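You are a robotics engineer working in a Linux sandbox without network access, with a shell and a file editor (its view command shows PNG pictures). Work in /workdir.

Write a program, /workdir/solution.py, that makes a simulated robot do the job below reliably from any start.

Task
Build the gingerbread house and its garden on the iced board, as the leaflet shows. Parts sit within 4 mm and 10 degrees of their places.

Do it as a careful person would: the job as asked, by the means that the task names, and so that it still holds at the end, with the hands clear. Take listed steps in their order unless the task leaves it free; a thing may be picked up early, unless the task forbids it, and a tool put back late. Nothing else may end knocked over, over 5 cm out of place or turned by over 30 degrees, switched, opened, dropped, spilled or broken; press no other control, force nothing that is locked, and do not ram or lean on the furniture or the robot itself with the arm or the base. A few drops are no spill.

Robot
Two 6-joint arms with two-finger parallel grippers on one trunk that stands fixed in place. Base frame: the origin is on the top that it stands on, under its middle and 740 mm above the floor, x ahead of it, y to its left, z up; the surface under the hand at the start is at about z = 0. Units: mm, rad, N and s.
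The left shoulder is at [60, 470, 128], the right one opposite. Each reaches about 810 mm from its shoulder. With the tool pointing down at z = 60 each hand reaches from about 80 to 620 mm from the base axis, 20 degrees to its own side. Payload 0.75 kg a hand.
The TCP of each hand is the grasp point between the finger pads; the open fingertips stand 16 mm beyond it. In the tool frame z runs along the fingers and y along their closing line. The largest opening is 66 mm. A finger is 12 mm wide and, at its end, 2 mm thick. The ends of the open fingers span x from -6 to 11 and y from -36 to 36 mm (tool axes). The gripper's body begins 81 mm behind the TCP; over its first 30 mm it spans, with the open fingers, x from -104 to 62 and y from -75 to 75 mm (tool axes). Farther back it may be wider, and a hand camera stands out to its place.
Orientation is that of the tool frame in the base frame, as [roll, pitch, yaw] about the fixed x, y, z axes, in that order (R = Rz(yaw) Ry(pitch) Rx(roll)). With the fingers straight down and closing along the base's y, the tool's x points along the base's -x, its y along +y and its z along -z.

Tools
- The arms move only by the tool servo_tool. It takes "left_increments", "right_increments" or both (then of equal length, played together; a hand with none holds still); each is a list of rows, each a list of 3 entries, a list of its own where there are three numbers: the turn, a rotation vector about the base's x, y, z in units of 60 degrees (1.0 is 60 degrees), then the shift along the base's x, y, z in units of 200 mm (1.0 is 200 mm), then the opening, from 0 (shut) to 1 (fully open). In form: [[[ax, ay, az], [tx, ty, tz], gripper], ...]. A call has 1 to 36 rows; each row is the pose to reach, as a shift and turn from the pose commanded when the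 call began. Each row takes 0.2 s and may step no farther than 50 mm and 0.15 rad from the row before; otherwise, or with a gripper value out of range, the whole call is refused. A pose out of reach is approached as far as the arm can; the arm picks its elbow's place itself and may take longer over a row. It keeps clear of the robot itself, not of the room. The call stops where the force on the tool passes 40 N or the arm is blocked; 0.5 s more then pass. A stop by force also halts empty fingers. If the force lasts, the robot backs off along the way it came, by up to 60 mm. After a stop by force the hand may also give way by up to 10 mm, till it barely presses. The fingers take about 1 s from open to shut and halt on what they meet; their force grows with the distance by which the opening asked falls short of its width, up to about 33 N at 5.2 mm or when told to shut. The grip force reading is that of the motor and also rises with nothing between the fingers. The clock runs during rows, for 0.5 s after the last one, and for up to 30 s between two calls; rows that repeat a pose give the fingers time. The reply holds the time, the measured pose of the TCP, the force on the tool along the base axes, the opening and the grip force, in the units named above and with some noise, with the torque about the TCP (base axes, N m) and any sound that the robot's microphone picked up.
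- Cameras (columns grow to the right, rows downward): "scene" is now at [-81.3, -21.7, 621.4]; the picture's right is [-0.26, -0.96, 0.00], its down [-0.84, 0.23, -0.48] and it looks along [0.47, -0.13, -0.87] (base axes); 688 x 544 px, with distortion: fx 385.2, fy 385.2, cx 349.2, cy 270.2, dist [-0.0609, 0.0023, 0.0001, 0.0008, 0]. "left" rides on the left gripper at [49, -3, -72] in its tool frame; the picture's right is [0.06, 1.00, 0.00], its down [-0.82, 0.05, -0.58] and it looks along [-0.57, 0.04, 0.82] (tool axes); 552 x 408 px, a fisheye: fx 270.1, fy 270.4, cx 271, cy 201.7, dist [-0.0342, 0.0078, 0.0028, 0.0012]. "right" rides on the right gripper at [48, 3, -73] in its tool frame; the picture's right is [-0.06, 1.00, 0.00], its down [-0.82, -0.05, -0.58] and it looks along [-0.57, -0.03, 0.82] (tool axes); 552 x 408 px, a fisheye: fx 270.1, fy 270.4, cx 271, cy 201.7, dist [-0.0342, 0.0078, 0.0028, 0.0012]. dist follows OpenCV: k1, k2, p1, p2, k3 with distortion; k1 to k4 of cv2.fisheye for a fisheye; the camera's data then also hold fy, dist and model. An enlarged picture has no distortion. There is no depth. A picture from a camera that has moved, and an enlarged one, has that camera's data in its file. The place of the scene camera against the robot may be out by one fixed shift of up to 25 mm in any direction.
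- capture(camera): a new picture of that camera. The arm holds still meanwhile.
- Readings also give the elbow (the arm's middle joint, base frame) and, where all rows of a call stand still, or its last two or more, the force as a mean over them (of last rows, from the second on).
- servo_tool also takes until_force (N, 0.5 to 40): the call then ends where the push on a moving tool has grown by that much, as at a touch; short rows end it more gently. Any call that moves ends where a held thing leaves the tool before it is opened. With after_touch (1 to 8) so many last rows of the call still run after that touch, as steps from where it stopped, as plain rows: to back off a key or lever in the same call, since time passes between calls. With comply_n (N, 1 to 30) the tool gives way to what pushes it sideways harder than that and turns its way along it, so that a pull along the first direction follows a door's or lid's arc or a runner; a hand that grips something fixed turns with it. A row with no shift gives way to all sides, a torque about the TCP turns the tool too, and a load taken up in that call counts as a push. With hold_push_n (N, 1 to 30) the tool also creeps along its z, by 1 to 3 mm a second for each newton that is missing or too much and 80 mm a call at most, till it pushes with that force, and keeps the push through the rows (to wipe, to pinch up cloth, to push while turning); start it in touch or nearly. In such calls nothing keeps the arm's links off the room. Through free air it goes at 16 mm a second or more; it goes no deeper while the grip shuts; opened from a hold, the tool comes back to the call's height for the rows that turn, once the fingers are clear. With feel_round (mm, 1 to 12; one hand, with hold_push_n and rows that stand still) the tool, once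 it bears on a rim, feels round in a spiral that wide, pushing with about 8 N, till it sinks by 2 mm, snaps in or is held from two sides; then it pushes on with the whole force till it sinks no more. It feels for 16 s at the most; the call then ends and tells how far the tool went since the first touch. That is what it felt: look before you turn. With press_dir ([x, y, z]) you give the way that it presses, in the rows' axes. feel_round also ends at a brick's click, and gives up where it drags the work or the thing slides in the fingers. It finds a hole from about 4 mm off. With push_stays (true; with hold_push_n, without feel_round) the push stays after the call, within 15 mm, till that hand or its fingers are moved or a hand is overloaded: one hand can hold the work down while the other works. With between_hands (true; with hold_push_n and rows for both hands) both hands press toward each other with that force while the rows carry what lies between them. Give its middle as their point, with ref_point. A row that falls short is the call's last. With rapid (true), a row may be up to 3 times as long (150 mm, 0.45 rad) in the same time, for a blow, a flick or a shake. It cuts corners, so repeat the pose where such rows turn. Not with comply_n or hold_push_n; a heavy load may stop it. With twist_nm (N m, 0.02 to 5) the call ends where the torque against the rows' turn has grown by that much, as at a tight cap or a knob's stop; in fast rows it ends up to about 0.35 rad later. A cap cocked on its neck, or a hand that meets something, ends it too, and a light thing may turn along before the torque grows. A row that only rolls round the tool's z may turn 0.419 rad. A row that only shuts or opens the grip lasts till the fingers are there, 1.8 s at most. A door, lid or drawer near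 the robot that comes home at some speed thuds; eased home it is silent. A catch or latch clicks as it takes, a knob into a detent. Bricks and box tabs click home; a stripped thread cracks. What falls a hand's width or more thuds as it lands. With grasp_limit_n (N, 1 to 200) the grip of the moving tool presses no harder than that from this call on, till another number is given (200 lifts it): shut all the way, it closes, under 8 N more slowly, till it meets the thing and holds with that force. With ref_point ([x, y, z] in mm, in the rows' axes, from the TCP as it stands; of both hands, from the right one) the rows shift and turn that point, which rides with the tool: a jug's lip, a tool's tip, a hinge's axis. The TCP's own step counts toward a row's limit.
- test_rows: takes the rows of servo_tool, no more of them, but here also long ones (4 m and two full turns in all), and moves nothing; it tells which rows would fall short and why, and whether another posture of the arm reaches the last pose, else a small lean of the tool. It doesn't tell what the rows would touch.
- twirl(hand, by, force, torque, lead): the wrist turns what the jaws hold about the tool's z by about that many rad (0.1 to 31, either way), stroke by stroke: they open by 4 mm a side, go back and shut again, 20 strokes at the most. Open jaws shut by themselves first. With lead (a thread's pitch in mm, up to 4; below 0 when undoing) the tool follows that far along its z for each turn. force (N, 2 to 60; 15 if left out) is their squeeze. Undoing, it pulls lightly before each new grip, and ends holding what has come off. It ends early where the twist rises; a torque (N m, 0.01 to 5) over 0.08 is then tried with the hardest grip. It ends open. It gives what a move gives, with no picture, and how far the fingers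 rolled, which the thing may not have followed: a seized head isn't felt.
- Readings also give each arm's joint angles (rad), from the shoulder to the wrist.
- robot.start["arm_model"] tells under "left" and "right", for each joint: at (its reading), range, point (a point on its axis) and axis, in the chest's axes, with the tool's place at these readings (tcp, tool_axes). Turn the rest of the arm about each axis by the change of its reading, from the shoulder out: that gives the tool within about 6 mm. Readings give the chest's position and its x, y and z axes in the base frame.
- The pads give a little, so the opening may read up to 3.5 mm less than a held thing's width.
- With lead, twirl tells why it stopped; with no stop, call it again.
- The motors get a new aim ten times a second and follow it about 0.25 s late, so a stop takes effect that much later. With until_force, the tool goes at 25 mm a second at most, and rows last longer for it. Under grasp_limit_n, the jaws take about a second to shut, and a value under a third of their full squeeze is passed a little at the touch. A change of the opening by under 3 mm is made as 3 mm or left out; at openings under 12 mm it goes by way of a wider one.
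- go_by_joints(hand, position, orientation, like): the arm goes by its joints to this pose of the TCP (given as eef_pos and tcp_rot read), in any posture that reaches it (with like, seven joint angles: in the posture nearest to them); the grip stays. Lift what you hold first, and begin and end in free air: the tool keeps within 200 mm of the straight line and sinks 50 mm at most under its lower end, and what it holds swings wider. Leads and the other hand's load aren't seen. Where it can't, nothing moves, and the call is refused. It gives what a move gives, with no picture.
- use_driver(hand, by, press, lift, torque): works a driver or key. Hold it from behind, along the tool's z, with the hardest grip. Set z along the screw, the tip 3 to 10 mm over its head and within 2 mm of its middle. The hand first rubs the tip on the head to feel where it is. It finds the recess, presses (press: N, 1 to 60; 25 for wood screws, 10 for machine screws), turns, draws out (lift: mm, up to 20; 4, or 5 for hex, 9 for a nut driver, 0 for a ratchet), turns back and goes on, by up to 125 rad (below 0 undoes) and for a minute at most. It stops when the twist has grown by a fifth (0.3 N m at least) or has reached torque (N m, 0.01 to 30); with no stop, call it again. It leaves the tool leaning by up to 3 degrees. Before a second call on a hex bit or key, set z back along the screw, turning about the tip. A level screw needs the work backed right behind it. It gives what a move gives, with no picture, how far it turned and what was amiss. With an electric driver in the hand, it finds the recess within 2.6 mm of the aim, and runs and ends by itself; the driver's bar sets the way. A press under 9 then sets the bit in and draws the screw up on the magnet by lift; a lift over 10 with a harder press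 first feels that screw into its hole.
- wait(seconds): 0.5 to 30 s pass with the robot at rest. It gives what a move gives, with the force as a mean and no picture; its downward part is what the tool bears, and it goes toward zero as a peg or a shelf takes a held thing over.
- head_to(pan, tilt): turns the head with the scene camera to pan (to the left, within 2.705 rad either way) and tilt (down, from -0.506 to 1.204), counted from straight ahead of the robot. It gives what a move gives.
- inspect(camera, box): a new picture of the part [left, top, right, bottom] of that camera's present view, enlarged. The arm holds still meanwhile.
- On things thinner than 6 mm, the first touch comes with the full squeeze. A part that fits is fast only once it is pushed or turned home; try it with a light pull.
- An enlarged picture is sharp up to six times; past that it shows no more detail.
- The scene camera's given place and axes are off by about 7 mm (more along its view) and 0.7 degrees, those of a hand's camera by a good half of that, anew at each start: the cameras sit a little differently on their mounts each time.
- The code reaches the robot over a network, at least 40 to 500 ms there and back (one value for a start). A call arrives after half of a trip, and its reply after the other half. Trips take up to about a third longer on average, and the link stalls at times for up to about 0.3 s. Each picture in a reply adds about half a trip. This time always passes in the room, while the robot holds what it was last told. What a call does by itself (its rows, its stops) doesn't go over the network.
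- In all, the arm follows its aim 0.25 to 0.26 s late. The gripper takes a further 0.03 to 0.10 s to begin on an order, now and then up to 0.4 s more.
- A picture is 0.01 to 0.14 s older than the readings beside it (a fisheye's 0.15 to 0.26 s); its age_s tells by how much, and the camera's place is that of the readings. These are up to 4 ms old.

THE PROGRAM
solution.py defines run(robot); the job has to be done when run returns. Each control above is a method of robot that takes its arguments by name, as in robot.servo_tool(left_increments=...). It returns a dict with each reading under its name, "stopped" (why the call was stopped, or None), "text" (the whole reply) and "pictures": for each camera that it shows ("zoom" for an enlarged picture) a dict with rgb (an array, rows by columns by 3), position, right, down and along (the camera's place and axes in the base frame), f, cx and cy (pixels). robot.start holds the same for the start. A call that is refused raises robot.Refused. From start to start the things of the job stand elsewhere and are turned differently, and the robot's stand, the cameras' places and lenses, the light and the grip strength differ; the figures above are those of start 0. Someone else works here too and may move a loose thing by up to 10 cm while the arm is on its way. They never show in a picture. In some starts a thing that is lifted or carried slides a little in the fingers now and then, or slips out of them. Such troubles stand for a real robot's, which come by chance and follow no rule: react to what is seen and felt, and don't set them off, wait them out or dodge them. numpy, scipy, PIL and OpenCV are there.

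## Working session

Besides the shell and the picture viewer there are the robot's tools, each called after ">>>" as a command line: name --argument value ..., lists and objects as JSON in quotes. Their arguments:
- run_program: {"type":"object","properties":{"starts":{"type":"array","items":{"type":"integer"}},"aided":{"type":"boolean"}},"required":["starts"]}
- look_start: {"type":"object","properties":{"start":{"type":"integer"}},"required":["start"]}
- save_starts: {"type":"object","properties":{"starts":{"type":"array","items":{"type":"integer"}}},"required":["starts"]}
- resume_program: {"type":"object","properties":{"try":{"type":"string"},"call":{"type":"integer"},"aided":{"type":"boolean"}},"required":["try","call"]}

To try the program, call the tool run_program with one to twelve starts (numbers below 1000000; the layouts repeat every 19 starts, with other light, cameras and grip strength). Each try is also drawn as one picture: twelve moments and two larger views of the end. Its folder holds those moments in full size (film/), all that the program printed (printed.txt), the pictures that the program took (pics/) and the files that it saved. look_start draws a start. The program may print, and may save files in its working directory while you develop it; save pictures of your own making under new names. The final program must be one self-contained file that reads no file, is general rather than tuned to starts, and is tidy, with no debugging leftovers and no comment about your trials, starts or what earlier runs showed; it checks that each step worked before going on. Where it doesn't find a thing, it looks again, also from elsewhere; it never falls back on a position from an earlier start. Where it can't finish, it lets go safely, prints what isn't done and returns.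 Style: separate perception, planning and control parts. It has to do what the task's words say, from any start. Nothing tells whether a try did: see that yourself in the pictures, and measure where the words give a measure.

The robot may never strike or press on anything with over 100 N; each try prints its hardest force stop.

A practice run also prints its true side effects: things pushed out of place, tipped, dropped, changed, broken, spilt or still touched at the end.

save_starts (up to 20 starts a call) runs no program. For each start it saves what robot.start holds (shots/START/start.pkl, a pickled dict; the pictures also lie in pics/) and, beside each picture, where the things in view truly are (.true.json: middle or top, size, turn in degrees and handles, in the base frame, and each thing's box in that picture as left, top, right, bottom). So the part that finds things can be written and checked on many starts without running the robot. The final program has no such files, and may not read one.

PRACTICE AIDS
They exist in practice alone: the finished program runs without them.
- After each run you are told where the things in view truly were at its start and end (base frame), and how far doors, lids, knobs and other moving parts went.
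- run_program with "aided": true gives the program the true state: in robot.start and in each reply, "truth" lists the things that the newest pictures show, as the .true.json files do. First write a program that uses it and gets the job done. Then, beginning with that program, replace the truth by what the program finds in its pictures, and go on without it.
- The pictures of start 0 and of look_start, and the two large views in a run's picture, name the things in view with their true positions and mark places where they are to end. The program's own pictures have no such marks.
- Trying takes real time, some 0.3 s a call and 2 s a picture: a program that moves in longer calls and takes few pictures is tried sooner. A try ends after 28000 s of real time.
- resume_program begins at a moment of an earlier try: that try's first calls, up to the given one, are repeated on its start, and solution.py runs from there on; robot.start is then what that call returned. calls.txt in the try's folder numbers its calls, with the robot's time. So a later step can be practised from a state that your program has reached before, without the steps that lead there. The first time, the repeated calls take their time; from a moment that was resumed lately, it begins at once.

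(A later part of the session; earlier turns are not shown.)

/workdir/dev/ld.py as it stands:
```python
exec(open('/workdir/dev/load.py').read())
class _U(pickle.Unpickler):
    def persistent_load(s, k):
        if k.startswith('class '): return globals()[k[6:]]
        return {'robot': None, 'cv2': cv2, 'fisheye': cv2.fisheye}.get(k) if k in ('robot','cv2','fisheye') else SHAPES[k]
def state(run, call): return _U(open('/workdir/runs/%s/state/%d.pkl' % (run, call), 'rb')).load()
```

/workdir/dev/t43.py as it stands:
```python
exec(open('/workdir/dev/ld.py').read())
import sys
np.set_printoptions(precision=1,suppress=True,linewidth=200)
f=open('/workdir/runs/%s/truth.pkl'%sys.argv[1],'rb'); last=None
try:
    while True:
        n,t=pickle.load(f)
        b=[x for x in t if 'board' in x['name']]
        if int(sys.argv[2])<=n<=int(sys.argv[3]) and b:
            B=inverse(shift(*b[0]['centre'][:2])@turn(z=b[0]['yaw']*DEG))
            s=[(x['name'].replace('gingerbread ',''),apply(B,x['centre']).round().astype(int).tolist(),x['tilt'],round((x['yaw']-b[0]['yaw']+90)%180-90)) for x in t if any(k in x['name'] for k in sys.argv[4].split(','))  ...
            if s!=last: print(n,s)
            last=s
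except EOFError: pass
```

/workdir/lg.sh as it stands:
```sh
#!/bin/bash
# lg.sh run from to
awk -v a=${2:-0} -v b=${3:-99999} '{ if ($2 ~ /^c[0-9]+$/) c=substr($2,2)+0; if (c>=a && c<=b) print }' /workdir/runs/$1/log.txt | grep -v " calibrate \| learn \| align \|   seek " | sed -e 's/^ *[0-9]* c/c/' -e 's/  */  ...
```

>>> run_program --starts '[124,125,126,127,128,129,130,131,132,133,134,135]' --aided true

```text
start 124: the program ran to its end; ended at 1208 s after 684 calls; force stops 0; side effects: none; picture: runs/038_start124/film.png
truly, at the start (base frame, mm): iced cake board middle [405.0, -33.0, 11.0], turned -89.0 degrees; window gable middle [444.0, 201.0, 62.0], turned -88.0 degrees; door gable middle [402.0, 200.0, 62.0], turned -88.0 degrees; gingerbread wall middle [318.0, 198.0, 40.0], turned -88.0 degrees; gingerbread wall middle [360.0, 199.0, 40.0], turned -88.0 degrees; gingerbread roof middle [175.0, -23.0, 10.0], turned -157.0 degrees; gingerbread roof middle [115.0, 238.0, 10.0], turned -139.0 degrees; gingerbread chimney middle [240.0, 185.0, 20.0], turned -139.0 degrees; gingerbread tree middle [429.0, -246.0, 50.0], turned -89.0 degrees; gingerbread tree middle [471.0, -245.0, 50.0], turned -89.0 degrees; gingerbread man middle [387.0, -246.0, 44.0], turned -89.0 degrees; sugar snowman middle [205.0, -391.0, 24.0], turned 111.0 degrees; gingerbread fence middle [303.0, -248.0, 29.0], turned -89.0 degrees; gingerbread fence middle [345.0, -247.0, 29.0], turned -89.0 degrees; red gumdrop middle [354.0, -377.0, 9.0], turned 85.0 degrees; red gumdrop middle [259.0, -195.0, 9.0], turned -81.0 degrees
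truly, at the end (base frame, mm): iced cake board middle [405.0, -33.0, 11.0], turned -89.0 degrees; window gable middle [499.0, -32.0, 66.0], turned -90.0 degrees; door gable middle [412.0, -33.0, 66.0], turned -89.0 degrees; gingerbread wall middle [454.0, 11.0, 44.0], turned 0.0 degrees; gingerbread wall middle [455.0, -75.0, 44.0], turned -179.0 degrees; gingerbread roof middle [455.0, 7.0, 98.0], turned 90.0 degrees; gingerbread roof middle [456.0, -72.0, 98.0], turned -90.0 degrees; gingerbread chimney middle [455.0, -32.0, 135.0], turned -90.0 degrees; gingerbread tree middle [456.0, -134.0, 54.0], turned -89.0 degrees; gingerbread tree middle [455.0, 69.0, 54.0], turned -89.0 degrees; gingerbread man middle [362.0, 54.0, 48.0], turned 91.0 degrees; sugar snowman middle [365.0, -121.0, 38.0], turned -148.0 degrees; gingerbread fence middle [311.0, 55.0, 33.0], turned 91.0 degrees; gingerbread fence middle [313.0, -121.0, 33.0], turned -89.0 degrees; red gumdrop middle [379.0, -8.0, 23.0], turned -135.0 degrees; red gumdrop middle [379.0, -60.0, 23.0], turned 23.0 degrees
The house and its garden are built.
real 1873 s, robot calls 1633 s, cpu 158 s

start 125: the program ran to its end; ended at 1063 s after 683 calls; force stops 0; side effects: none; picture: runs/038_start125/film.png
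truly, at the start (base frame, mm): iced cake board middle [383.0, 62.0, 11.0], turned -91.0 degrees; window gable middle [395.0, 284.0, 62.0], turned -111.0 degrees; door gable middle [356.0, 299.0, 62.0], turned -111.0 degrees; gingerbread wall middle [277.0, 329.0, 40.0], turned -111.0 degrees; gingerbread wall middle [316.0, 314.0, 40.0], turned -111.0 degrees; gingerbread roof middle [152.0, 191.0, 10.0], turned 90.0 degrees; gingerbread roof middle [456.0, 465.0, 10.0], turned -89.0 degrees; gingerbread chimney middle [492.0, 298.0, 20.0], turned 82.0 degrees; gingerbread tree middle [443.0, -131.0, 50.0], turned -92.0 degrees; gingerbread tree middle [485.0, -132.0, 50.0], turned -92.0 degrees; gingerbread man middle [401.0, -129.0, 44.0], turned -92.0 degrees; sugar snowman middle [324.0, -220.0, 24.0], turned 75.0 degrees; gingerbread fence middle [317.0, -127.0, 29.0], turned -92.0 degrees; gingerbread fence middle [359.0, -128.0, 29.0], turned -92.0 degrees; red gumdrop middle [487.0, -288.0, 9.0], turned 123.0 degrees; red gumdrop middle [232.0, -92.0, 9.0], turned 124.0 degrees
truly, at the end (base frame, mm): iced cake board middle [383.0, 62.0, 11.0], turned -91.0 degrees; window gable middle [476.0, 60.0, 66.0], turned -91.0 degrees; door gable middle [389.0, 63.0, 66.0], turned -91.0 degrees; gingerbread wall middle [433.0, 104.0, 44.0], turned 179.0 degrees; gingerbread wall middle [432.0, 17.0, 44.0], turned -1.0 degrees; gingerbread roof middle [432.0, 22.0, 98.0], turned -92.0 degrees; gingerbread roof middle [434.0, 101.0, 98.0], turned -92.0 degrees; gingerbread chimney middle [434.0, 62.0, 135.0], turned 88.0 degrees; gingerbread tree middle [434.0, 162.0, 54.0], turned -91.0 degrees; gingerbread tree middle [431.0, -39.0, 54.0], turned -91.0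 degrees; gingerbread man middle [342.0, 150.0, 48.0], turned -91.0 degrees; sugar snowman middle [339.0, -25.0, 38.0], turned -19.0 degrees; gingerbread fence middle [291.0, 152.0, 33.0], turned -91.0 degrees; gingerbread fence middle [287.0, -23.0, 33.0], turned -91.0 degrees; red gumdrop middle [357.0, 37.0, 23.0], turned -116.0 degrees; red gumdrop middle [356.0, 88.0, 23.0], turned -99.0 degrees
left roof: the roof isn't where it was
man: the man has slid in the fingers
The house and its garden are built.
real 1768 s, robot calls 1533 s, cpu 168 s

start 126: the program ran to its end; ended at 1142 s after 666 calls; force stops 0; side effects: none; picture: runs/038_start126/film.png
truly, at the start (base frame, mm): iced cake board middle [392.0, -49.0, 11.0], turned -91.0 degrees; window gable middle [459.0, 187.0, 62.0], turned -100.0 degrees; door gable middle [418.0, 194.0, 62.0], turned -100.0 degrees; gingerbread wall middle [335.0, 208.0, 40.0], turned -100.0 degrees; gingerbread wall middle [377.0, 201.0, 40.0], turned -100.0 degrees; gingerbread roof middle [145.0, 64.0, 10.0], turned -22.0 degrees; gingerbread roof middle [215.0, 294.0, 10.0], turned -6.0 degrees; gingerbread chimney middle [397.0, 393.0, 20.0], turned 42.0 degrees; gingerbread tree middle [428.0, -234.0, 50.0], turned -90.0 degrees; gingerbread tree middle [470.0, -234.0, 50.0], turned -90.0 degrees; gingerbread man middle [386.0, -233.0, 44.0], turned -90.0 degrees; sugar snowman middle [415.0, -300.0, 24.0], turned -89.0 degrees; gingerbread fence middle [302.0, -233.0, 29.0], turned -90.0 degrees; gingerbread fence middle [344.0, -233.0, 29.0], turned -90.0 degrees; red gumdrop middle [127.0, -310.0, 9.0], turned 139.0 degrees; red gumdrop middle [227.0, -96.0, 9.0], turned 157.0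 degrees
truly, at the end (base frame, mm): iced cake board middle [392.0, -49.0, 11.0], turned -91.0 degrees; window gable middle [486.0, -51.0, 66.0], turned -91.0 degrees; door gable middle [400.0, -50.0, 66.0], turned 89.0 degrees; gingerbread wall middle [443.0, -7.0, 44.0], turned 179.0 degrees; gingerbread wall middle [442.0, -94.0, 44.0], turned 179.0 degrees; gingerbread roof middle [442.0, -90.0, 98.0], turned 90.0 degrees; gingerbread roof middle [443.0, -11.0, 98.0], turned -90.0 degrees; gingerbread chimney middle [444.0, -51.0, 135.0], turned -90.0 degrees; gingerbread tree middle [441.0, -151.0, 54.0], turned -91.0 degrees; gingerbread tree middle [444.0, 51.0, 54.0], turned -90.0 degrees; gingerbread man middle [351.0, 39.0, 48.0], turned 89.0 degrees; sugar snowman middle [349.0, -137.0, 38.0], turned -179.0 degrees; gingerbread fence middle [299.0, 41.0, 33.0], turned -91.0 degrees; gingerbread fence middle [297.0, -136.0, 33.0], turned -91.0 degrees; red gumdrop middle [366.0, -23.0, 23.0], turned -26.0 degrees; red gumdrop middle [365.0, -75.0, 23.0], turned 51.0 degrees
right roof: the roof isn't where it was
The house and its garden are built.
real 1795 s, robot calls 1551 s, cpu 158 s

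start 127: the program ran to its end; ended at 1270 s after 679 calls; force stops 0; side effects: none; picture: runs/038_start127/film.png
truly, at the start (base frame, mm): iced cake board middle [372.0, 70.0, 11.0], turned -91.0 degrees; window gable middle [439.0, 298.0, 62.0], turned -92.0 degrees; door gable middle [397.0, 300.0, 62.0], turned -92.0 degrees; gingerbread wall middle [313.0, 303.0, 40.0], turned -92.0 degrees; gingerbread wall middle [355.0, 302.0, 40.0], turned -92.0 degrees; gingerbread roof middle [88.0, 149.0, 10.0], turned -49.0 degrees; gingerbread roof middle [241.0, 457.0, 10.0], turned -136.0 degrees; gingerbread chimney middle [496.0, 427.0, 20.0], turned -62.0 degrees; gingerbread tree middle [460.0, -135.0, 50.0], turned -90.0 degrees; gingerbread tree middle [502.0, -135.0, 50.0], turned -90.0 degrees; gingerbread man middle [418.0, -135.0, 44.0], turned -90.0 degrees; sugar snowman middle [592.0, -213.0, 24.0], turned -75.0 degrees; gingerbread fence middle [334.0, -135.0, 29.0], turned -90.0 degrees; gingerbread fence middle [376.0, -135.0, 29.0], turned -90.0 degrees; red gumdrop middle [167.0, 49.0, 9.0], turned 136.0 degrees; red gumdrop middle [214.0, -31.0, 9.0], turned 139.0 degrees
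truly, at the end (base frame, mm): iced cake board middle [373.0, 70.0, 11.0], turned -91.0 degrees; window gable middle [466.0, 69.0, 66.0], turned -91.0 degrees; door gable middle [379.0, 71.0, 66.0], turned -91.0 degrees; gingerbread wall middle [423.0, 113.0, 44.0], turned 179.0 degrees; gingerbread wall middle [421.0, 27.0, 44.0], turned -1.0 degrees; gingerbread roof middle [422.0, 30.0, 98.0], turned 89.0 degrees; gingerbread roof middle [423.0, 110.0, 98.0], turned 89.0 degrees; gingerbread chimney middle [422.0, 70.0, 135.0], turned 89.0 degrees; gingerbread tree middle [425.0, 170.0, 54.0], turned -90.0 degrees; gingerbread tree middle [421.0, -32.0, 54.0], turned -91.0 degrees; gingerbread man middle [332.0, 159.0, 48.0], turned -90.0 degrees; sugar snowman middle [330.0, -16.0, 38.0], turned -132.0 degrees; gingerbread fence middle [280.0, 160.0, 33.0], turned -91.0 degrees; gingerbread fence middle [278.0, -16.0, 33.0], turned 89.0 degrees; red gumdrop middle [346.0, 97.0, 23.0], turned -110.0 degrees; red gumdrop middle [346.0, 45.0, 23.0], turned -130.0 degrees
right fence: the fence has slid in the fingers
The house and its garden are built.
real 1939 s, robot calls 1697 s, cpu 174 s

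start 128: the program ran to its end; ended at 1227 s after 735 calls; force stops 0; side effects: none; picture: runs/038_start128/film.png
truly, at the start (base frame, mm): iced cake board middle [313.0, -98.0, 11.0], turned -87.0 degrees; window gable middle [452.0, 149.0, 62.0], turned -84.0 degrees; door gable middle [410.0, 145.0, 62.0], turned -84.0 degrees; gingerbread wall middle [327.0, 136.0, 40.0], turned -84.0 degrees; gingerbread wall middle [368.0, 140.0, 40.0], turned -84.0 degrees; gingerbread roof middle [205.0, 157.0, 10.0], turned 109.0 degrees; gingerbread roof middle [199.0, 306.0, 10.0], turned -177.0 degrees; gingerbread chimney middle [345.0, 245.0, 20.0], turned -146.0 degrees; gingerbread tree middle [410.0, -285.0, 50.0], turned -90.0 degrees; gingerbread tree middle [452.0, -285.0, 50.0], turned -90.0 degrees; gingerbread man middle [368.0, -285.0, 44.0], turned -90.0 degrees; sugar snowman middle [220.0, -350.0, 24.0], turned 44.0 degrees; gingerbread fence middle [284.0, -285.0, 29.0], turned -90.0 degrees; gingerbread fence middle [326.0, -285.0, 29.0], turned -90.0 degrees; red gumdrop middle [109.0, -21.0, 9.0], turned -95.0 degrees; red gumdrop middle [501.0, -329.0, 9.0], turned 136.0 degrees
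truly, at the end (base frame, mm): iced cake board middle [313.0, -98.0, 11.0], turned -87.0 degrees; window gable middle [406.0, -94.0, 66.0], turned -87.0 degrees; door gable middle [319.0, -97.0, 66.0], turned -87.0 degrees; gingerbread wall middle [360.0, -52.0, 44.0], turned -177.0 degrees; gingerbread wall middle [364.0, -140.0, 44.0], turned -177.0 degrees; gingerbread roof middle [360.0, -56.0, 98.0], turned 92.0 degrees; gingerbread roof middle [365.0, -135.0, 98.0], turned 92.0 degrees; gingerbread chimney middle [362.0, -96.0, 135.0], turned 92.0 degrees; gingerbread tree middle [357.0, 6.0, 54.0], turned 93.0 degrees; gingerbread tree middle [368.0, -197.0, 54.0], turned -87.0 degrees; gingerbread man middle [266.0, -12.0, 48.0], turned -87.0 degrees; sugar snowman middle [275.0, -189.0, 38.0], turned 172.0 degrees; gingerbread fence middle [214.0, -15.0, 33.0], turned 93.0 degrees; gingerbread fence middle [223.0, -191.0, 33.0], turned -87.0 degrees; red gumdrop middle [288.0, -127.0, 23.0], turned 120.0 degrees; red gumdrop middle [285.0, -74.0, 23.0], turned 43.0 degrees
left tree: the tree has slid in the fingers
The house and its garden are built.
real 1977 s, robot calls 1720 s, cpu 172 s

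start 129: the program ran to its end; ended at 1274 s after 688 calls; force stops 0; side effects: none; picture: runs/038_start129/film.png
truly, at the start (base frame, mm): iced cake board middle [387.0, -86.0, 11.0], turned -84.0 degrees; window gable middle [443.0, 169.0, 62.0], turned -86.0 degrees; door gable middle [401.0, 166.0, 62.0], turned -86.0 degrees; gingerbread wall middle [317.0, 160.0, 40.0], turned -86.0 degrees; gingerbread wall middle [359.0, 163.0, 40.0], turned -86.0 degrees; gingerbread roof middle [128.0, 25.0, 10.0], turned -168.0 degrees; gingerbread roof middle [140.0, 261.0, 10.0], turned 81.0 degrees; gingerbread chimney middle [351.0, 296.0, 20.0], turned -77.0 degrees; gingerbread tree middle [445.0, -323.0, 50.0], turned -90.0 degrees; gingerbread tree middle [487.0, -323.0, 50.0], turned -90.0 degrees; gingerbread man middle [403.0, -323.0, 44.0], turned -90.0 degrees; sugar snowman middle [548.0, -361.0, 24.0], turned 43.0 degrees; gingerbread fence middle [319.0, -323.0, 29.0], turned -90.0 degrees; gingerbread fence middle [361.0, -323.0, 29.0], turned -90.0 degrees; red gumdrop middle [166.0, -160.0, 9.0], turned 41.0 degrees; red gumdrop middle [475.0, -450.0, 9.0], turned 59.0 degrees
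truly, at the end (base frame, mm): iced cake board middle [387.0, -86.0, 11.0], turned -84.0 degrees; window gable middle [480.0, -78.0, 66.0], turned -84.0 degrees; door gable middle [395.0, -87.0, 66.0], turned -84.0 degrees; gingerbread wall middle [432.0, -39.0, 44.0], turned 6.0 degrees; gingerbread wall middle [441.0, -125.0, 44.0], turned -174.0 degrees; gingerbread roof middle [441.0, -122.0, 98.0], turned -84.0 degrees; gingerbread roof middle [432.0, -43.0, 98.0], turned -84.0 degrees; gingerbread chimney middle [437.0, -82.0, 135.0], turned 96.0 degrees; gingerbread tree middle [426.0, 18.0, 54.0], turned 96.0 degrees; gingerbread tree middle [446.0, -181.0, 54.0], turned -85.0 degrees; gingerbread man middle [337.0, -3.0, 48.0], turned -85.0 degrees; sugar snowman middle [353.0, -178.0, 38.0], turned -27.0 degrees; gingerbread fence middle [285.0, -7.0, 33.0], turned -84.0 degrees; gingerbread fence middle [302.0, -183.0, 33.0], turned 95.0 degrees; red gumdrop middle [358.0, -63.0, 23.0], turned -93.0 degrees; red gumdrop middle [363.0, -115.0, 23.0], turned 145.0 degrees
right red gumdrop: the red gumdrop isn't where it was
left fence: the fence has slid in the fingers
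The house and its garden are built.
real 2024 s, robot calls 1777 s, cpu 174 s

start 130: the program ran to its end; ended at 1110 s after 698 calls; force stops 0; side effects: none; picture: runs/038_start130/film.png
truly, at the start (base frame, mm): iced cake board middle [370.0, -85.0, 11.0], turned -90.0 degrees; window gable middle [502.0, 161.0, 62.0], turned -94.0 degrees; door gable middle [460.0, 164.0, 62.0], turned -94.0 degrees; gingerbread wall middle [376.0, 169.0, 40.0], turned -94.0 degrees; gingerbread wall middle [418.0, 166.0, 40.0], turned -94.0 degrees; gingerbread roof middle [172.0, 34.0, 10.0], turned 157.0 degrees; gingerbread roof middle [239.0, 291.0, 10.0], turned -140.0 degrees; gingerbread chimney middle [643.0, 181.0, 20.0], turned -176.0 degrees; gingerbread tree middle [444.0, -302.0, 50.0], turned -92.0 degrees; gingerbread tree middle [486.0, -303.0, 50.0], turned -92.0 degrees; gingerbread man middle [402.0, -300.0, 44.0], turned -92.0 degrees; sugar snowman middle [185.0, -184.0, 24.0], turned 1.0 degrees; gingerbread fence middle [318.0, -297.0, 29.0], turned -92.0 degrees; gingerbread fence middle [360.0, -298.0, 29.0], turned -92.0 degrees; red gumdrop middle [278.0, -332.0, 9.0], turned -92.0 degrees; red gumdrop middle [189.0, -75.0, 9.0], turned -2.0 degrees
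truly, at the end (base frame, mm): iced cake board middle [370.0, -85.0, 11.0], turned -90.0 degrees; window gable middle [463.0, -84.0, 66.0], turned -90.0 degrees; door gable middle [377.0, -85.0, 66.0], turned -90.0 degrees; gingerbread wall middle [419.0, -41.0, 44.0], turned 0.0 degrees; gingerbread wall middle [419.0, -128.0, 44.0], turned 180.0 degrees; gingerbread roof middle [422.0, -124.0, 98.0], turned -89.0 degrees; gingerbread roof middle [420.0, -45.0, 98.0], turned -89.0 degrees; gingerbread chimney middle [423.0, -84.0, 135.0], turned 91.0 degrees; gingerbread tree middle [420.0, 16.0, 54.0], turned 90.0 degrees; gingerbread tree middle [421.0, -185.0, 54.0], turned -90.0 degrees; gingerbread man middle [328.0, 3.0, 48.0], turned -90.0 degrees; sugar snowman middle [328.0, -172.0, 38.0], turned -89.0 degrees; gingerbread fence middle [277.0, -172.0, 33.0], turned -90.0 degrees; gingerbread fence middle [276.0, 4.0, 33.0], turned -90.0 degrees; red gumdrop middle [343.0, -111.0, 23.0], turned 172.0 degrees; red gumdrop middle [343.0, -58.0, 23.0], turned -109.0 degrees
chimney: the chimney isn't where it was
man: the man has slid in the fingers
The house and its garden are built.
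real 1825 s, robot calls 1559 s, cpu 173 s

start 131: the program ran to its end; ended at 1110 s after 681 calls; force stops 0; side effects: none; picture: runs/038_start131/film.png
truly, at the start (base frame, mm): iced cake board middle [366.0, -23.0, 11.0], turned -90.0 degrees; window gable middle [504.0, 224.0, 62.0], turned -92.0 degrees; door gable middle [462.0, 225.0, 62.0], turned -92.0 degrees; gingerbread wall middle [378.0, 228.0, 40.0], turned -92.0 degrees; gingerbread wall middle [420.0, 227.0, 40.0], turned -92.0 degrees; gingerbread roof middle [167.0, 203.0, 10.0], turned 119.0 degrees; gingerbread roof middle [213.0, 350.0, 10.0], turned 63.0 degrees; gingerbread chimney middle [412.0, 393.0, 20.0], turned -94.0 degrees; gingerbread tree middle [458.0, -249.0, 50.0], turned -83.0 degrees; gingerbread tree middle [499.0, -244.0, 50.0], turned -83.0 degrees; gingerbread man middle [416.0, -255.0, 44.0], turned -83.0 degrees; sugar snowman middle [201.0, -114.0, 24.0], turned 30.0 degrees; gingerbread fence middle [333.0, -266.0, 29.0], turned -83.0 degrees; gingerbread fence middle [374.0, -260.0, 29.0], turned -83.0 degrees; red gumdrop middle [59.0, -214.0, 9.0], turned 25.0 degrees; red gumdrop middle [358.0, -341.0, 9.0], turned 4.0 degrees
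truly, at the end (base frame, mm): iced cake board middle [366.0, -23.0, 11.0], turned -91.0 degrees; window gable middle [459.0, -23.0, 66.0], turned -91.0 degrees; door gable middle [372.0, -23.0, 66.0], turned -90.0 degrees; gingerbread wall middle [415.0, 20.0, 44.0], turned 179.0 degrees; gingerbread wall middle [414.0, -67.0, 44.0], turned 0.0 degrees; gingerbread roof middle [416.0, 17.0, 98.0], turned 90.0 degrees; gingerbread roof middle [415.0, -63.0, 98.0], turned -90.0 degrees; gingerbread chimney middle [416.0, -23.0, 135.0], turned 90.0 degrees; gingerbread tree middle [417.0, 78.0, 54.0], turned -91.0 degrees; gingerbread tree middle [415.0, -125.0, 54.0], turned -91.0 degrees; gingerbread man middle [324.0, 66.0, 48.0], turned 90.0 degrees; sugar snowman middle [324.0, -110.0, 38.0], turned -131.0 degrees; gingerbread fence middle [272.0, -109.0, 33.0], turned -91.0 degrees; gingerbread fence middle [272.0, 66.0, 33.0], turned 90.0 degrees; red gumdrop middle [340.0, 4.0, 23.0], turned -132.0 degrees; red gumdrop middle [340.0, -49.0, 23.0], turned 178.0 degrees
The house and its garden are built.
real 1797 s, robot calls 1556 s, cpu 157 s

start 132: the program ran to its end; ended at 1098 s after 664 calls; force stops 0; side effects: none; picture: runs/038_start132/film.png
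truly, at the start (base frame, mm): iced cake board middle [364.0, -38.0, 11.0], turned -90.0 degrees; window gable middle [468.0, 225.0, 62.0], turned -87.0 degrees; door gable middle [426.0, 223.0, 62.0], turned -87.0 degrees; gingerbread wall middle [342.0, 219.0, 40.0], turned -87.0 degrees; gingerbread wall middle [384.0, 221.0, 40.0], turned -87.0 degrees; gingerbread roof middle [94.0, 118.0, 10.0], turned 172.0 degrees; gingerbread roof middle [262.0, 358.0, 10.0], turned -116.0 degrees; gingerbread chimney middle [557.0, 262.0, 20.0], turned -13.0 degrees; gingerbread tree middle [439.0, -243.0, 50.0], turned -91.0 degrees; gingerbread tree middle [481.0, -244.0, 50.0], turned -91.0 degrees; gingerbread man middle [397.0, -242.0, 44.0], turned -91.0 degrees; sugar snowman middle [129.0, -270.0, 24.0], turned 116.0 degrees; gingerbread fence middle [313.0, -240.0, 29.0], turned -91.0 degrees; gingerbread fence middle [355.0, -241.0, 29.0], turned -91.0 degrees; red gumdrop middle [200.0, -43.0, 9.0], turned 23.0 degrees; red gumdrop middle [208.0, -181.0, 9.0], turned -113.0 degrees
truly, at the end (base frame, mm): iced cake board middle [364.0, -38.0, 11.0], turned -90.0 degrees; window gable middle [457.0, -38.0, 66.0], turned -90.0 degrees; door gable middle [371.0, -39.0, 66.0], turned -90.0 degrees; gingerbread wall middle [414.0, 4.0, 44.0], turned 0.0 degrees; gingerbread wall middle [414.0, -83.0, 44.0], turned 0.0 degrees; gingerbread roof middle [413.0, -78.0, 98.0], turned -89.0 degrees; gingerbread roof middle [414.0, 1.0, 98.0], turned -89.0 degrees; gingerbread chimney middle [414.0, -39.0, 135.0], turned -89.0 degrees; gingerbread tree middle [414.0, -139.0, 54.0], turned -90.0 degrees; gingerbread tree middle [413.0, 61.0, 54.0], turned -90.0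 degrees; gingerbread man middle [323.0, 50.0, 48.0], turned 90.0 degrees; sugar snowman middle [322.0, -126.0, 38.0], turned -101.0 degrees; gingerbread fence middle [271.0, 49.0, 33.0], turned -90.0 degrees; gingerbread fence middle [271.0, -126.0, 33.0], turned -90.0 degrees; red gumdrop middle [338.0, -12.0, 23.0], turned -115.0 degrees; red gumdrop middle [338.0, -65.0, 23.0], turned 130.0 degrees
The house and its garden are built.
real 1736 s, robot calls 1490 s, cpu 165 s

start 133: the program ran to its end; ended at 1074 s after 647 calls; force stops 0; side effects: none; picture: runs/038_start133/film.png
truly, at the start (base frame, mm): iced cake board middle [342.0, -131.0, 11.0], turned 87.0 degrees; window gable middle [492.0, 106.0, 62.0], turned -94.0 degrees; door gable middle [450.0, 109.0, 62.0], turned -94.0 degrees; gingerbread wall middle [366.0, 115.0, 40.0], turned -94.0 degrees; gingerbread wall middle [408.0, 112.0, 40.0], turned -94.0 degrees; gingerbread roof middle [263.0, 96.0, 10.0], turned -104.0 degrees; gingerbread roof middle [193.0, 260.0, 10.0], turned -89.0 degrees; gingerbread chimney middle [97.0, 31.0, 20.0], turned 159.0 degrees; gingerbread tree middle [432.0, -332.0, 50.0], turned -95.0 degrees; gingerbread tree middle [474.0, -335.0, 50.0], turned -95.0 degrees; gingerbread man middle [390.0, -328.0, 44.0], turned -95.0 degrees; sugar snowman middle [138.0, -251.0, 24.0], turned -139.0 degrees; gingerbread fence middle [307.0, -321.0, 29.0], turned -95.0 degrees; gingerbread fence middle [349.0, -325.0, 29.0], turned -95.0 degrees; red gumdrop middle [212.0, -531.0, 9.0], turned -11.0 degrees; red gumdrop middle [179.0, -83.0, 9.0], turned -99.0 degrees
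truly, at the end (base frame, mm): iced cake board middle [342.0, -131.0, 11.0], turned 87.0 degrees; window gable middle [248.0, -127.0, 66.0], turned -93.0 degrees; door gable middle [335.0, -131.0, 66.0], turned -93.0 degrees; gingerbread wall middle [291.0, -172.0, 44.0], turned -2.0 degrees; gingerbread wall middle [295.0, -85.0, 44.0], turned -3.0 degrees; gingerbread roof middle [290.0, -169.0, 98.0], turned 87.0 degrees; gingerbread roof middle [294.0, -90.0, 98.0], turned -93.0 degrees; gingerbread chimney middle [294.0, -129.0, 135.0], turned -93.0 degrees; gingerbread tree middle [287.0, -230.0, 54.0], turned 87.0 degrees; gingerbread tree middle [296.0, -28.0, 54.0], turned -93.0 degrees; gingerbread man middle [380.0, -221.0, 48.0], turned -93.0 degrees; sugar snowman middle [388.0, -46.0, 38.0], turned -57.0 degrees; gingerbread fence middle [439.0, -47.0, 33.0], turned -93.0 degrees; gingerbread fence middle [431.0, -224.0, 33.0], turned 88.0 degrees; red gumdrop middle [367.0, -158.0, 23.0], turned -56.0 degrees; yellow gumdrop middle [399.0, -160.0, 23.0], turned -65.0 degrees
right wall: the fingers missed the wall
right yellow gumdrop: the yellow gumdrop isn't where it was
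The house and its garden are built.
real 1697 s, robot calls 1471 s, cpu 147 s

start 134: the program ran to its end; ended at 1131 s after 652 calls; force stops 0; side effects: none; picture: runs/038_start134/film.png
truly, at the start (base frame, mm): iced cake board middle [398.0, -47.0, 11.0], turned -90.0 degrees; window gable middle [483.0, 204.0, 62.0], turned -78.0 degrees; door gable middle [442.0, 195.0, 62.0], turned -78.0 degrees; gingerbread wall middle [360.0, 177.0, 40.0], turned -78.0 degrees; gingerbread wall middle [401.0, 186.0, 40.0], turned -78.0 degrees; gingerbread roof middle [191.0, -132.0, 10.0], turned 154.0 degrees; gingerbread roof middle [181.0, 314.0, 10.0], turned -61.0 degrees; gingerbread chimney middle [121.0, 200.0, 20.0], turned -14.0 degrees; gingerbread tree middle [433.0, -241.0, 50.0], turned -88.0 degrees; gingerbread tree middle [475.0, -240.0, 50.0], turned -88.0 degrees; gingerbread man middle [391.0, -242.0, 44.0], turned -88.0 degrees; sugar snowman middle [266.0, -324.0, 24.0], turned -36.0 degrees; gingerbread fence middle [307.0, -245.0, 29.0], turned -88.0 degrees; gingerbread fence middle [349.0, -244.0, 29.0], turned -88.0 degrees; red gumdrop middle [138.0, -349.0, 9.0], turned -56.0 degrees; red gumdrop middle [214.0, 50.0, 9.0], turned 180.0 degrees
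truly, at the end (base frame, mm): iced cake board middle [399.0, -47.0, 11.0], turned -90.0 degrees; window gable middle [491.0, -47.0, 66.0], turned -90.0 degrees; door gable middle [406.0, -47.0, 66.0], turned -90.0 degrees; gingerbread wall middle [448.0, -4.0, 44.0], turned -180.0 degrees; gingerbread wall middle [448.0, -90.0, 44.0], turned 0.0 degrees; gingerbread roof middle [448.0, -87.0, 98.0], turned -90.0 degrees; gingerbread roof middle [449.0, -8.0, 98.0], turned -90.0 degrees; gingerbread chimney middle [449.0, -47.0, 135.0], turned 90.0 degrees; gingerbread tree middle [448.0, -148.0, 54.0], turned -90.0 degrees; gingerbread tree middle [448.0, 53.0, 54.0], turned -90.0 degrees; gingerbread man middle [356.0, 40.0, 48.0], turned 90.0 degrees; sugar snowman middle [357.0, -136.0, 38.0], turned -127.0 degrees; gingerbread fence middle [304.0, -136.0, 33.0], turned -90.0 degrees; gingerbread fence middle [305.0, 40.0, 33.0], turned 90.0 degrees; red gumdrop middle [373.0, -74.0, 23.0], turned 99.0 degrees; red gumdrop middle [371.0, -21.0, 23.0], turned 30.0 degrees
The house and its garden are built.
real 1740 s, robot calls 1513 s, cpu 146 s

start 135: the program ran to its end; ended at 1186 s after 763 calls; force stops 0; side effects: none; picture: runs/038_start135/film.png
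truly, at the start (base frame, mm): iced cake board middle [194.0, -145.0, 11.0], turned -93.0 degrees; window gable middle [463.0, 83.0, 62.0], turned -84.0 degrees; door gable middle [422.0, 79.0, 62.0], turned -84.0 degrees; gingerbread wall middle [338.0, 70.0, 40.0], turned -84.0 degrees; gingerbread wall middle [380.0, 75.0, 40.0], turned -84.0 degrees; gingerbread roof middle [413.0, 237.0, 10.0], turned -5.0 degrees; gingerbread roof middle [78.0, 129.0, 10.0], turned -86.0 degrees; gingerbread chimney middle [293.0, 258.0, 20.0], turned -70.0 degrees; gingerbread tree middle [459.0, -352.0, 50.0], turned -96.0 degrees; gingerbread tree middle [501.0, -356.0, 50.0], turned -96.0 degrees; gingerbread man middle [418.0, -347.0, 44.0], turned -96.0 degrees; sugar snowman middle [436.0, -206.0, 24.0], turned 97.0 degrees; gingerbread fence middle [334.0, -338.0, 29.0], turned -96.0 degrees; gingerbread fence middle [376.0, -343.0, 29.0], turned -96.0 degrees; red gumdrop middle [181.0, -319.0, 9.0], turned -10.0 degrees; red gumdrop middle [422.0, -58.0, 9.0], turned -92.0 degrees
truly, at the end (base frame, mm): iced cake board middle [218.0, -143.0, 11.0], turned -93.0 degrees; window gable middle [311.0, -148.0, 66.0], turned -93.0 degrees; door gable middle [224.0, -144.0, 66.0], turned -93.0 degrees; gingerbread wall middle [269.0, -103.0, 44.0], turned 177.0 degrees; gingerbread wall middle [264.0, -189.0, 44.0], turned 177.0 degrees; gingerbread roof middle [270.0, -106.0, 98.0], turned -93.0 degrees; gingerbread roof middle [266.0, -186.0, 98.0], turned 87.0 degrees; gingerbread chimney middle [266.0, -146.0, 135.0], turned 87.0 degrees; gingerbread tree middle [273.0, -45.0, 54.0], turned 87.0 degrees; gingerbread tree middle [262.0, -247.0, 54.0], turned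 -93.0 degrees; gingerbread man middle [181.0, -52.0, 48.0], turned -93.0 degrees; sugar snowman middle [171.0, -228.0, 38.0], turned 15.0 degrees; gingerbread fence middle [129.0, -50.0, 33.0], turned -93.0 degrees; gingerbread fence middle [119.0, -226.0, 33.0], turned -93.0 degrees; red gumdrop middle [193.0, -116.0, 23.0], turned -171.0 degrees; red gumdrop middle [189.0, -168.0, 23.0], turned 101.0 degrees
The house and its garden are built.
real 1956 s, robot calls 1711 s, cpu 164 s
```

```bash
cd /workdir; python dev/chk.py '038_*'; python dev/drag.py '038_*'; grep -v seek runs/038_start133/log.txt | grep -B8 -A3 "missed the wall" | cut -c1-200;  ./lg.sh 038_start130 330 440 200 | grep -i "chimney\|roof"
```

```text
038_start124 left fence 2.3 | left tree 1.8 | right fence 1.8 | right tree 1.2 tilt 0
038_start125 chimney 2.0 | left red gumdrop 1.7 | right fence 1.5 | door gable 1.2 tilt 0
038_start126 chimney 3.0 | door gable 1.7 | right wall 1.7 | right roof 1.3 tilt 0
038_start127 left roof 1.9 | left red gumdrop 1.7 | right wall 1.4 | snowman 1.4 tilt 0
038_start128 right red gumdrop 1.9 | right wall 1.2 | snowman 1.2 | left red gumdrop 1.1 tilt 0
038_start129 door gable 2.3 | right roof 2.3 | window gable 1.8 | left tree 1.7 tilt 0
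038_start130 chimney 3.9 | right roof 2.1 | left red gumdrop 1.6 | right fence 1.5 tilt 0
038_start131 left roof 1.9 | left fence 1.8 | window gable 1.7 | right fence 1.7 tilt 0
038_start132 left tree 2.2 | right wall 1.7 | left wall 1.7 | left fence 1.5 tilt 0
038_start133 right fence 1.9 | left roof 1.5 | right tree 1.5 | chimney 1.3 tilt 0
038_start134 left red gumdrop 2.1 | right fence 1.5 | window gable 1.5 | man 1.4 tilt 0
038_start135 right red gumdrop 1.9 | right roof 1.3 | chimney 1.2 | man 1.0 tilt 0
{'window gable': (np.int64(0), 12), 'wall': (np.int64(0), 24), 'door gable': (np.int64(0), 12), 'roof': (np.int64(0), 24), 'chimney': (np.int64(0), 12), 'tree': (np.int64(0), 24), 'snowman': (np.int64(0), 12), 'man': (np.int64(0), 12), 'red gumdrop': (np.int64(0), 24), 'fence': (np.int64(0), 24)}
 415 c142 agreement window gable 0.90 inf
 418 c143 confirm window gable True [ 0.   0.  -0.1 -0.1 -0.   0. ] #53 445/458
 419 c143 step right wall
 419 c143 plan wall right seat 0.80 [31.1  0.  54.8 -0.  -2.6 -0. ] 30
 422 c144 confirm wall True [ 0.1 -0.1 -0.  -0.1 -0.1 -0. ] #54 161/175
 432 c147 locate wall True [ 0.2  0.1  0.1 -0.3  0.1 -0.1] corr [-0.3  0.   0.5  0.  -0.1  0. ] #55 163/176 ERR [ 0.   2.  -1.1] tilt 0/0
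 437 c150 settle right [ 3.2  2.2 -4.1 -0.4  0.5  0.1]
 437 c150 gripped wall 16.40 6.80 [ 3.2  2.2 -4.1 -0.4  0.5  0.1]
     PRINT right wall: the fingers missed the wall
 448 c154 step right wall
 448 c154 plan wall right seat 0.80 [25.9 -0.  57.8 -3.  -0.   0.8] 30
 451 c155 confirm wall True [-0.2 -0.2 -0.   0.2 -0.1  0.1] #56 157/173
```

View /workdir/v/a.png

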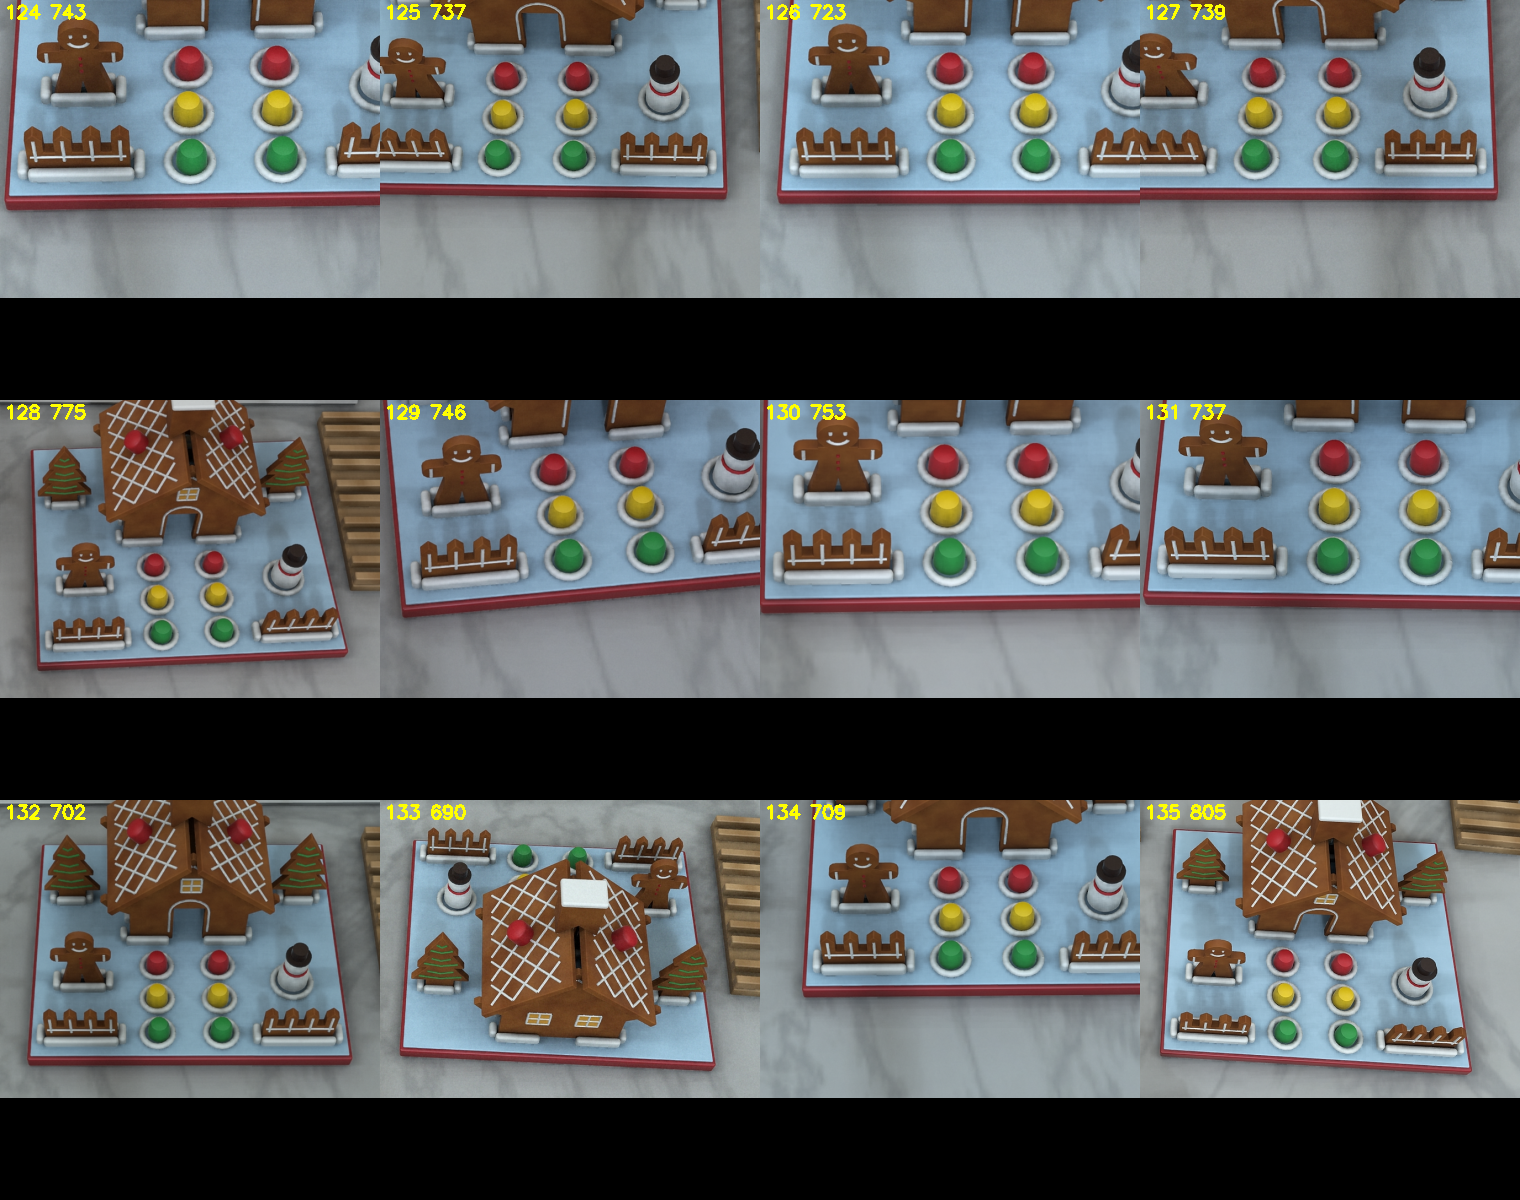

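```bash
cd /workdir; for r in 038_start130 038_start126; do echo == $r; grep -v seek runs/$r/log.txt | grep -i "chimney" | cut -c6-200 | tail -22; done; c=$(grep "placed chimney" runs/038_start130/log.txt | tail -1 | sed 's/.* c\([0-9]*\) .*/\1/'); python dev/t43.py 038_start130 $((c-12)) 800 chimney,roof | cut -c1-200 | tail -12;  c=$(grep "placed chimney" runs/038_start126/log.txt | tail -1 | sed 's/.* c\([0-9]*\) .*/\1/'); python dev/t43.py 038_start126 $((c-12)) 800 chimney,roof | cut -c1-200 | tail -12
```

```text
== 038_start130
c289 lowered chimney [ 0.9  0.4  0.   0.2 -0.  -0. ]
c290 lowered chimney [ 0.1 -0.2  0.3 -0.1 -0.1 -0.1]
c297 locate chimney True [-0.3  0.8  0.   0.1 -0.  -0.3] corr [ 0.  -0.6  0.3  0.2 -0.6 -0.1] #105 199/241 | 141/153 102/107 101/104 ERR [ 1.4 -2.7  0.1] tilt 0/0
c297 placed chimney [-0.3  0.8  0.   0.1 -0.  -0.3]
c299 agreement chimney 0.81 inf
c300 confirm chimney True [-0. -0.  0. -0. -0. -0.] #106 140/153
c300 step chimney
c300 plan chimney right seat 0.03 [ 5.2  0.  40.3 -0.  -3.  -0. ] 30
c301 confirm chimney True [ 0. -0.  0. -0. -0.  0.] #107 139/153
c304 locate chimney True [-0.1  0.5  0.1 -0.  -0.   0. ] corr [-0.4 -0.   1.3 -0.  -0.1  0. ] #108 191/219 ERR [ 1.2 -2.2  0.1] tilt 0/0
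c306 gripped chimney 22.10 23.80 [ 0.2 -0.5  0.7  0.1 -0.2 -0.4]
c311 locate chimney True [-0.6 -1.  -1.  -1.5  0.2  0.5] corr [ 0.3 -0.3  0.4 -0.1 -0.4 -0. ] #110 58/104 | 119/128 81/83 7/9 ERR [-0.5 -0.9  0.3] tilt 2/0
c315 locate chimney True [ 0.7 -0.9  0.2 -1.6 -0.7 -0.8] corr [ 0.2 -0.4  0.4 -0.1 -0.2 -0. ] #112 73/105 | 41/41 66/71 0/0 ERR [-0.3 -0.8  0.4] tilt 2/1
c315 hovering chimney [ 0.7 -0.9  0.4 -1.6 -0.6 -0.6]
c316 lowered chimney [ 1.   1.3 -0.6 -0.1 -0.  -0.2]
c317 lowered chimney [ 0.5  1.4  1.7  0.1  0.1 -0.2]
c324 locate chimney True [-0.5  1.5  0.7 -1.5  0.   0.6] corr [ 0.5 -0.5  0.7 -0.2 -0.3 -0.1] #114 166/177 | 84/86 64/69 13/13 ERR [-1.3 -1.4 -0.4] tilt 2/0
c324 placed chimney [-0.5  1.5  0.7 -1.5  0.   0.6]
c327 agreement chimney 0.94 inf
c328 confirm chimney True [-0.2 -0.1 -0.  -0.2  0.2  0.1] #116 95/98
c690 agreement chimney 0.95 inf
c691 confirm chimney True [ 0.3  0.5  0.1 -0.2  0.   0. ] #250 98/99
== 038_start126
c16 examine chimney [396. 398.   0.] 1.01 0.98 #6 118/120
c276 step chimney
c276 plan chimney left seat 0.49 [-10.7  -0.   36.    3.    0.    1.1] 30
c277 confirm chimney True [-0.  0.  0. -0.  0.  0.] #104 119/120
c280 locate chimney True [-1.   0.2  0.   0.  -0.  -0.5] corr [-0.4 -0.1  0.5  0.  -0.1 -0. ] #105 110/112 ERR [-6.2  4.7  0. ] tilt 0/0
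c282 gripped chimney 22.10 23.80 [-0.5  0.4 -0.8 -0.2 -0.   0.1]
c288 locate chimney True [-0.2 -0.8 -0.4 -1.5  0.4  0.5] corr [-0.   0.   0.3  0.1 -0.1 -0.1] #107 49/75 | 104/115 28/28 75/78 ERR [-0.8 -1.   0. ] tilt 2/0
c292 locate chimney True [ 0.  -1.  -0.6 -2.2 -0.1 -1. ] corr [ 0.1  0.3  0.4  0.2 -0.1 -0.1] #109 62/94 | 44/45 28/29 67/69 ERR [-1.1 -0.4 -0.9] tilt 2/2
c294 hovering chimney [ 0.  -0.6 -1.8 -0.   0.1 -0. ]
c295 lowered chimney [ 0.4  0.1  1.2  0.2 -0.1  0.1]
c296 lowered chimney [-0.4  0.5  0.7  0.2  0.  -0.1]
c303 locate chimney True [ 0.7  0.5  0.3 -1.9 -0.2  0.1] corr [ 0.2 -0.1  0.   0.1 -0.   0.1] #111 158/178 | 63/68 45/45 64/69 ERR [-1.5 -1.2 -0.7] tilt 2/0
c303 placed chimney [ 0.7  0.5  0.3 -1.9 -0.2  0.1]
c306 agreement chimney 0.95 inf
c307 confirm chimney True [-0.2 -0.1 -0.  -0.1  0.2  0.2] #113 73/77
c658 agreement chimney 0.96 inf
c659 confirm chimney True [ 0.2  0.3  0.  -0.2  0.1  0.1] #244 77/82
312 [('roof', [39, 51, 98], 40, 1), ('roof', [-40, 50, 98], 40, 1), ('chimney', [0, 50, 147], 1, 0)]
316 [('roof', [39, 51, 98], 40, 1), ('roof', [-40, 50, 98], 40, 1), ('chimney', [1, 52, 138], 3, 0)]
317 [('roof', [39, 51, 98], 40, 1), ('roof', [-40, 50, 98], 40, 1), ('chimney', [1, 52, 136], 3, 0)]
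318 [('roof', [39, 51, 98], 40, 1), ('roof', [-40, 50, 98], 40, 1), ('chimney', [0, 53, 135], 0, 1)]
488 [('roof', [39, 52, 98], 40, 1), ('roof', [-40, 50, 98], 40, 1), ('chimney', [-1, 53, 135], 0, 1)]
291 [('roof', [40, 51, 98], 40, 1), ('roof', [-39, 50, 98], 40, 1), ('chimney', [-1, 50, 146], 2, 0)]
292 [('roof', [40, 51, 98], 40, 1), ('roof', [-39, 50, 98], 40, 1), ('chimney', [-1, 49, 146], 2, 0)]
293 [('roof', [40, 51, 98], 40, 1), ('roof', [-39, 50, 98], 40, 1), ('chimney', [0, 50, 145], 4, 0)]
294 [('roof', [40, 51, 98], 40, 1), ('roof', [-39, 50, 98], 40, 1), ('chimney', [0, 50, 146], 4, 1)]
295 [('roof', [40, 51, 98], 40, 1), ('roof', [-39, 50, 98], 40, 1), ('chimney', [0, 51, 141], 4, 1)]
296 [('roof', [40, 51, 98], 40, 1), ('roof', [-39, 50, 98], 40, 1), ('chimney', [-1, 51, 136], 4, 1)]
297 [('roof', [40, 51, 98], 40, 1), ('roof', [-39, 50, 98], 40, 1), ('chimney', [1, 52, 135], 0, 1)]
```

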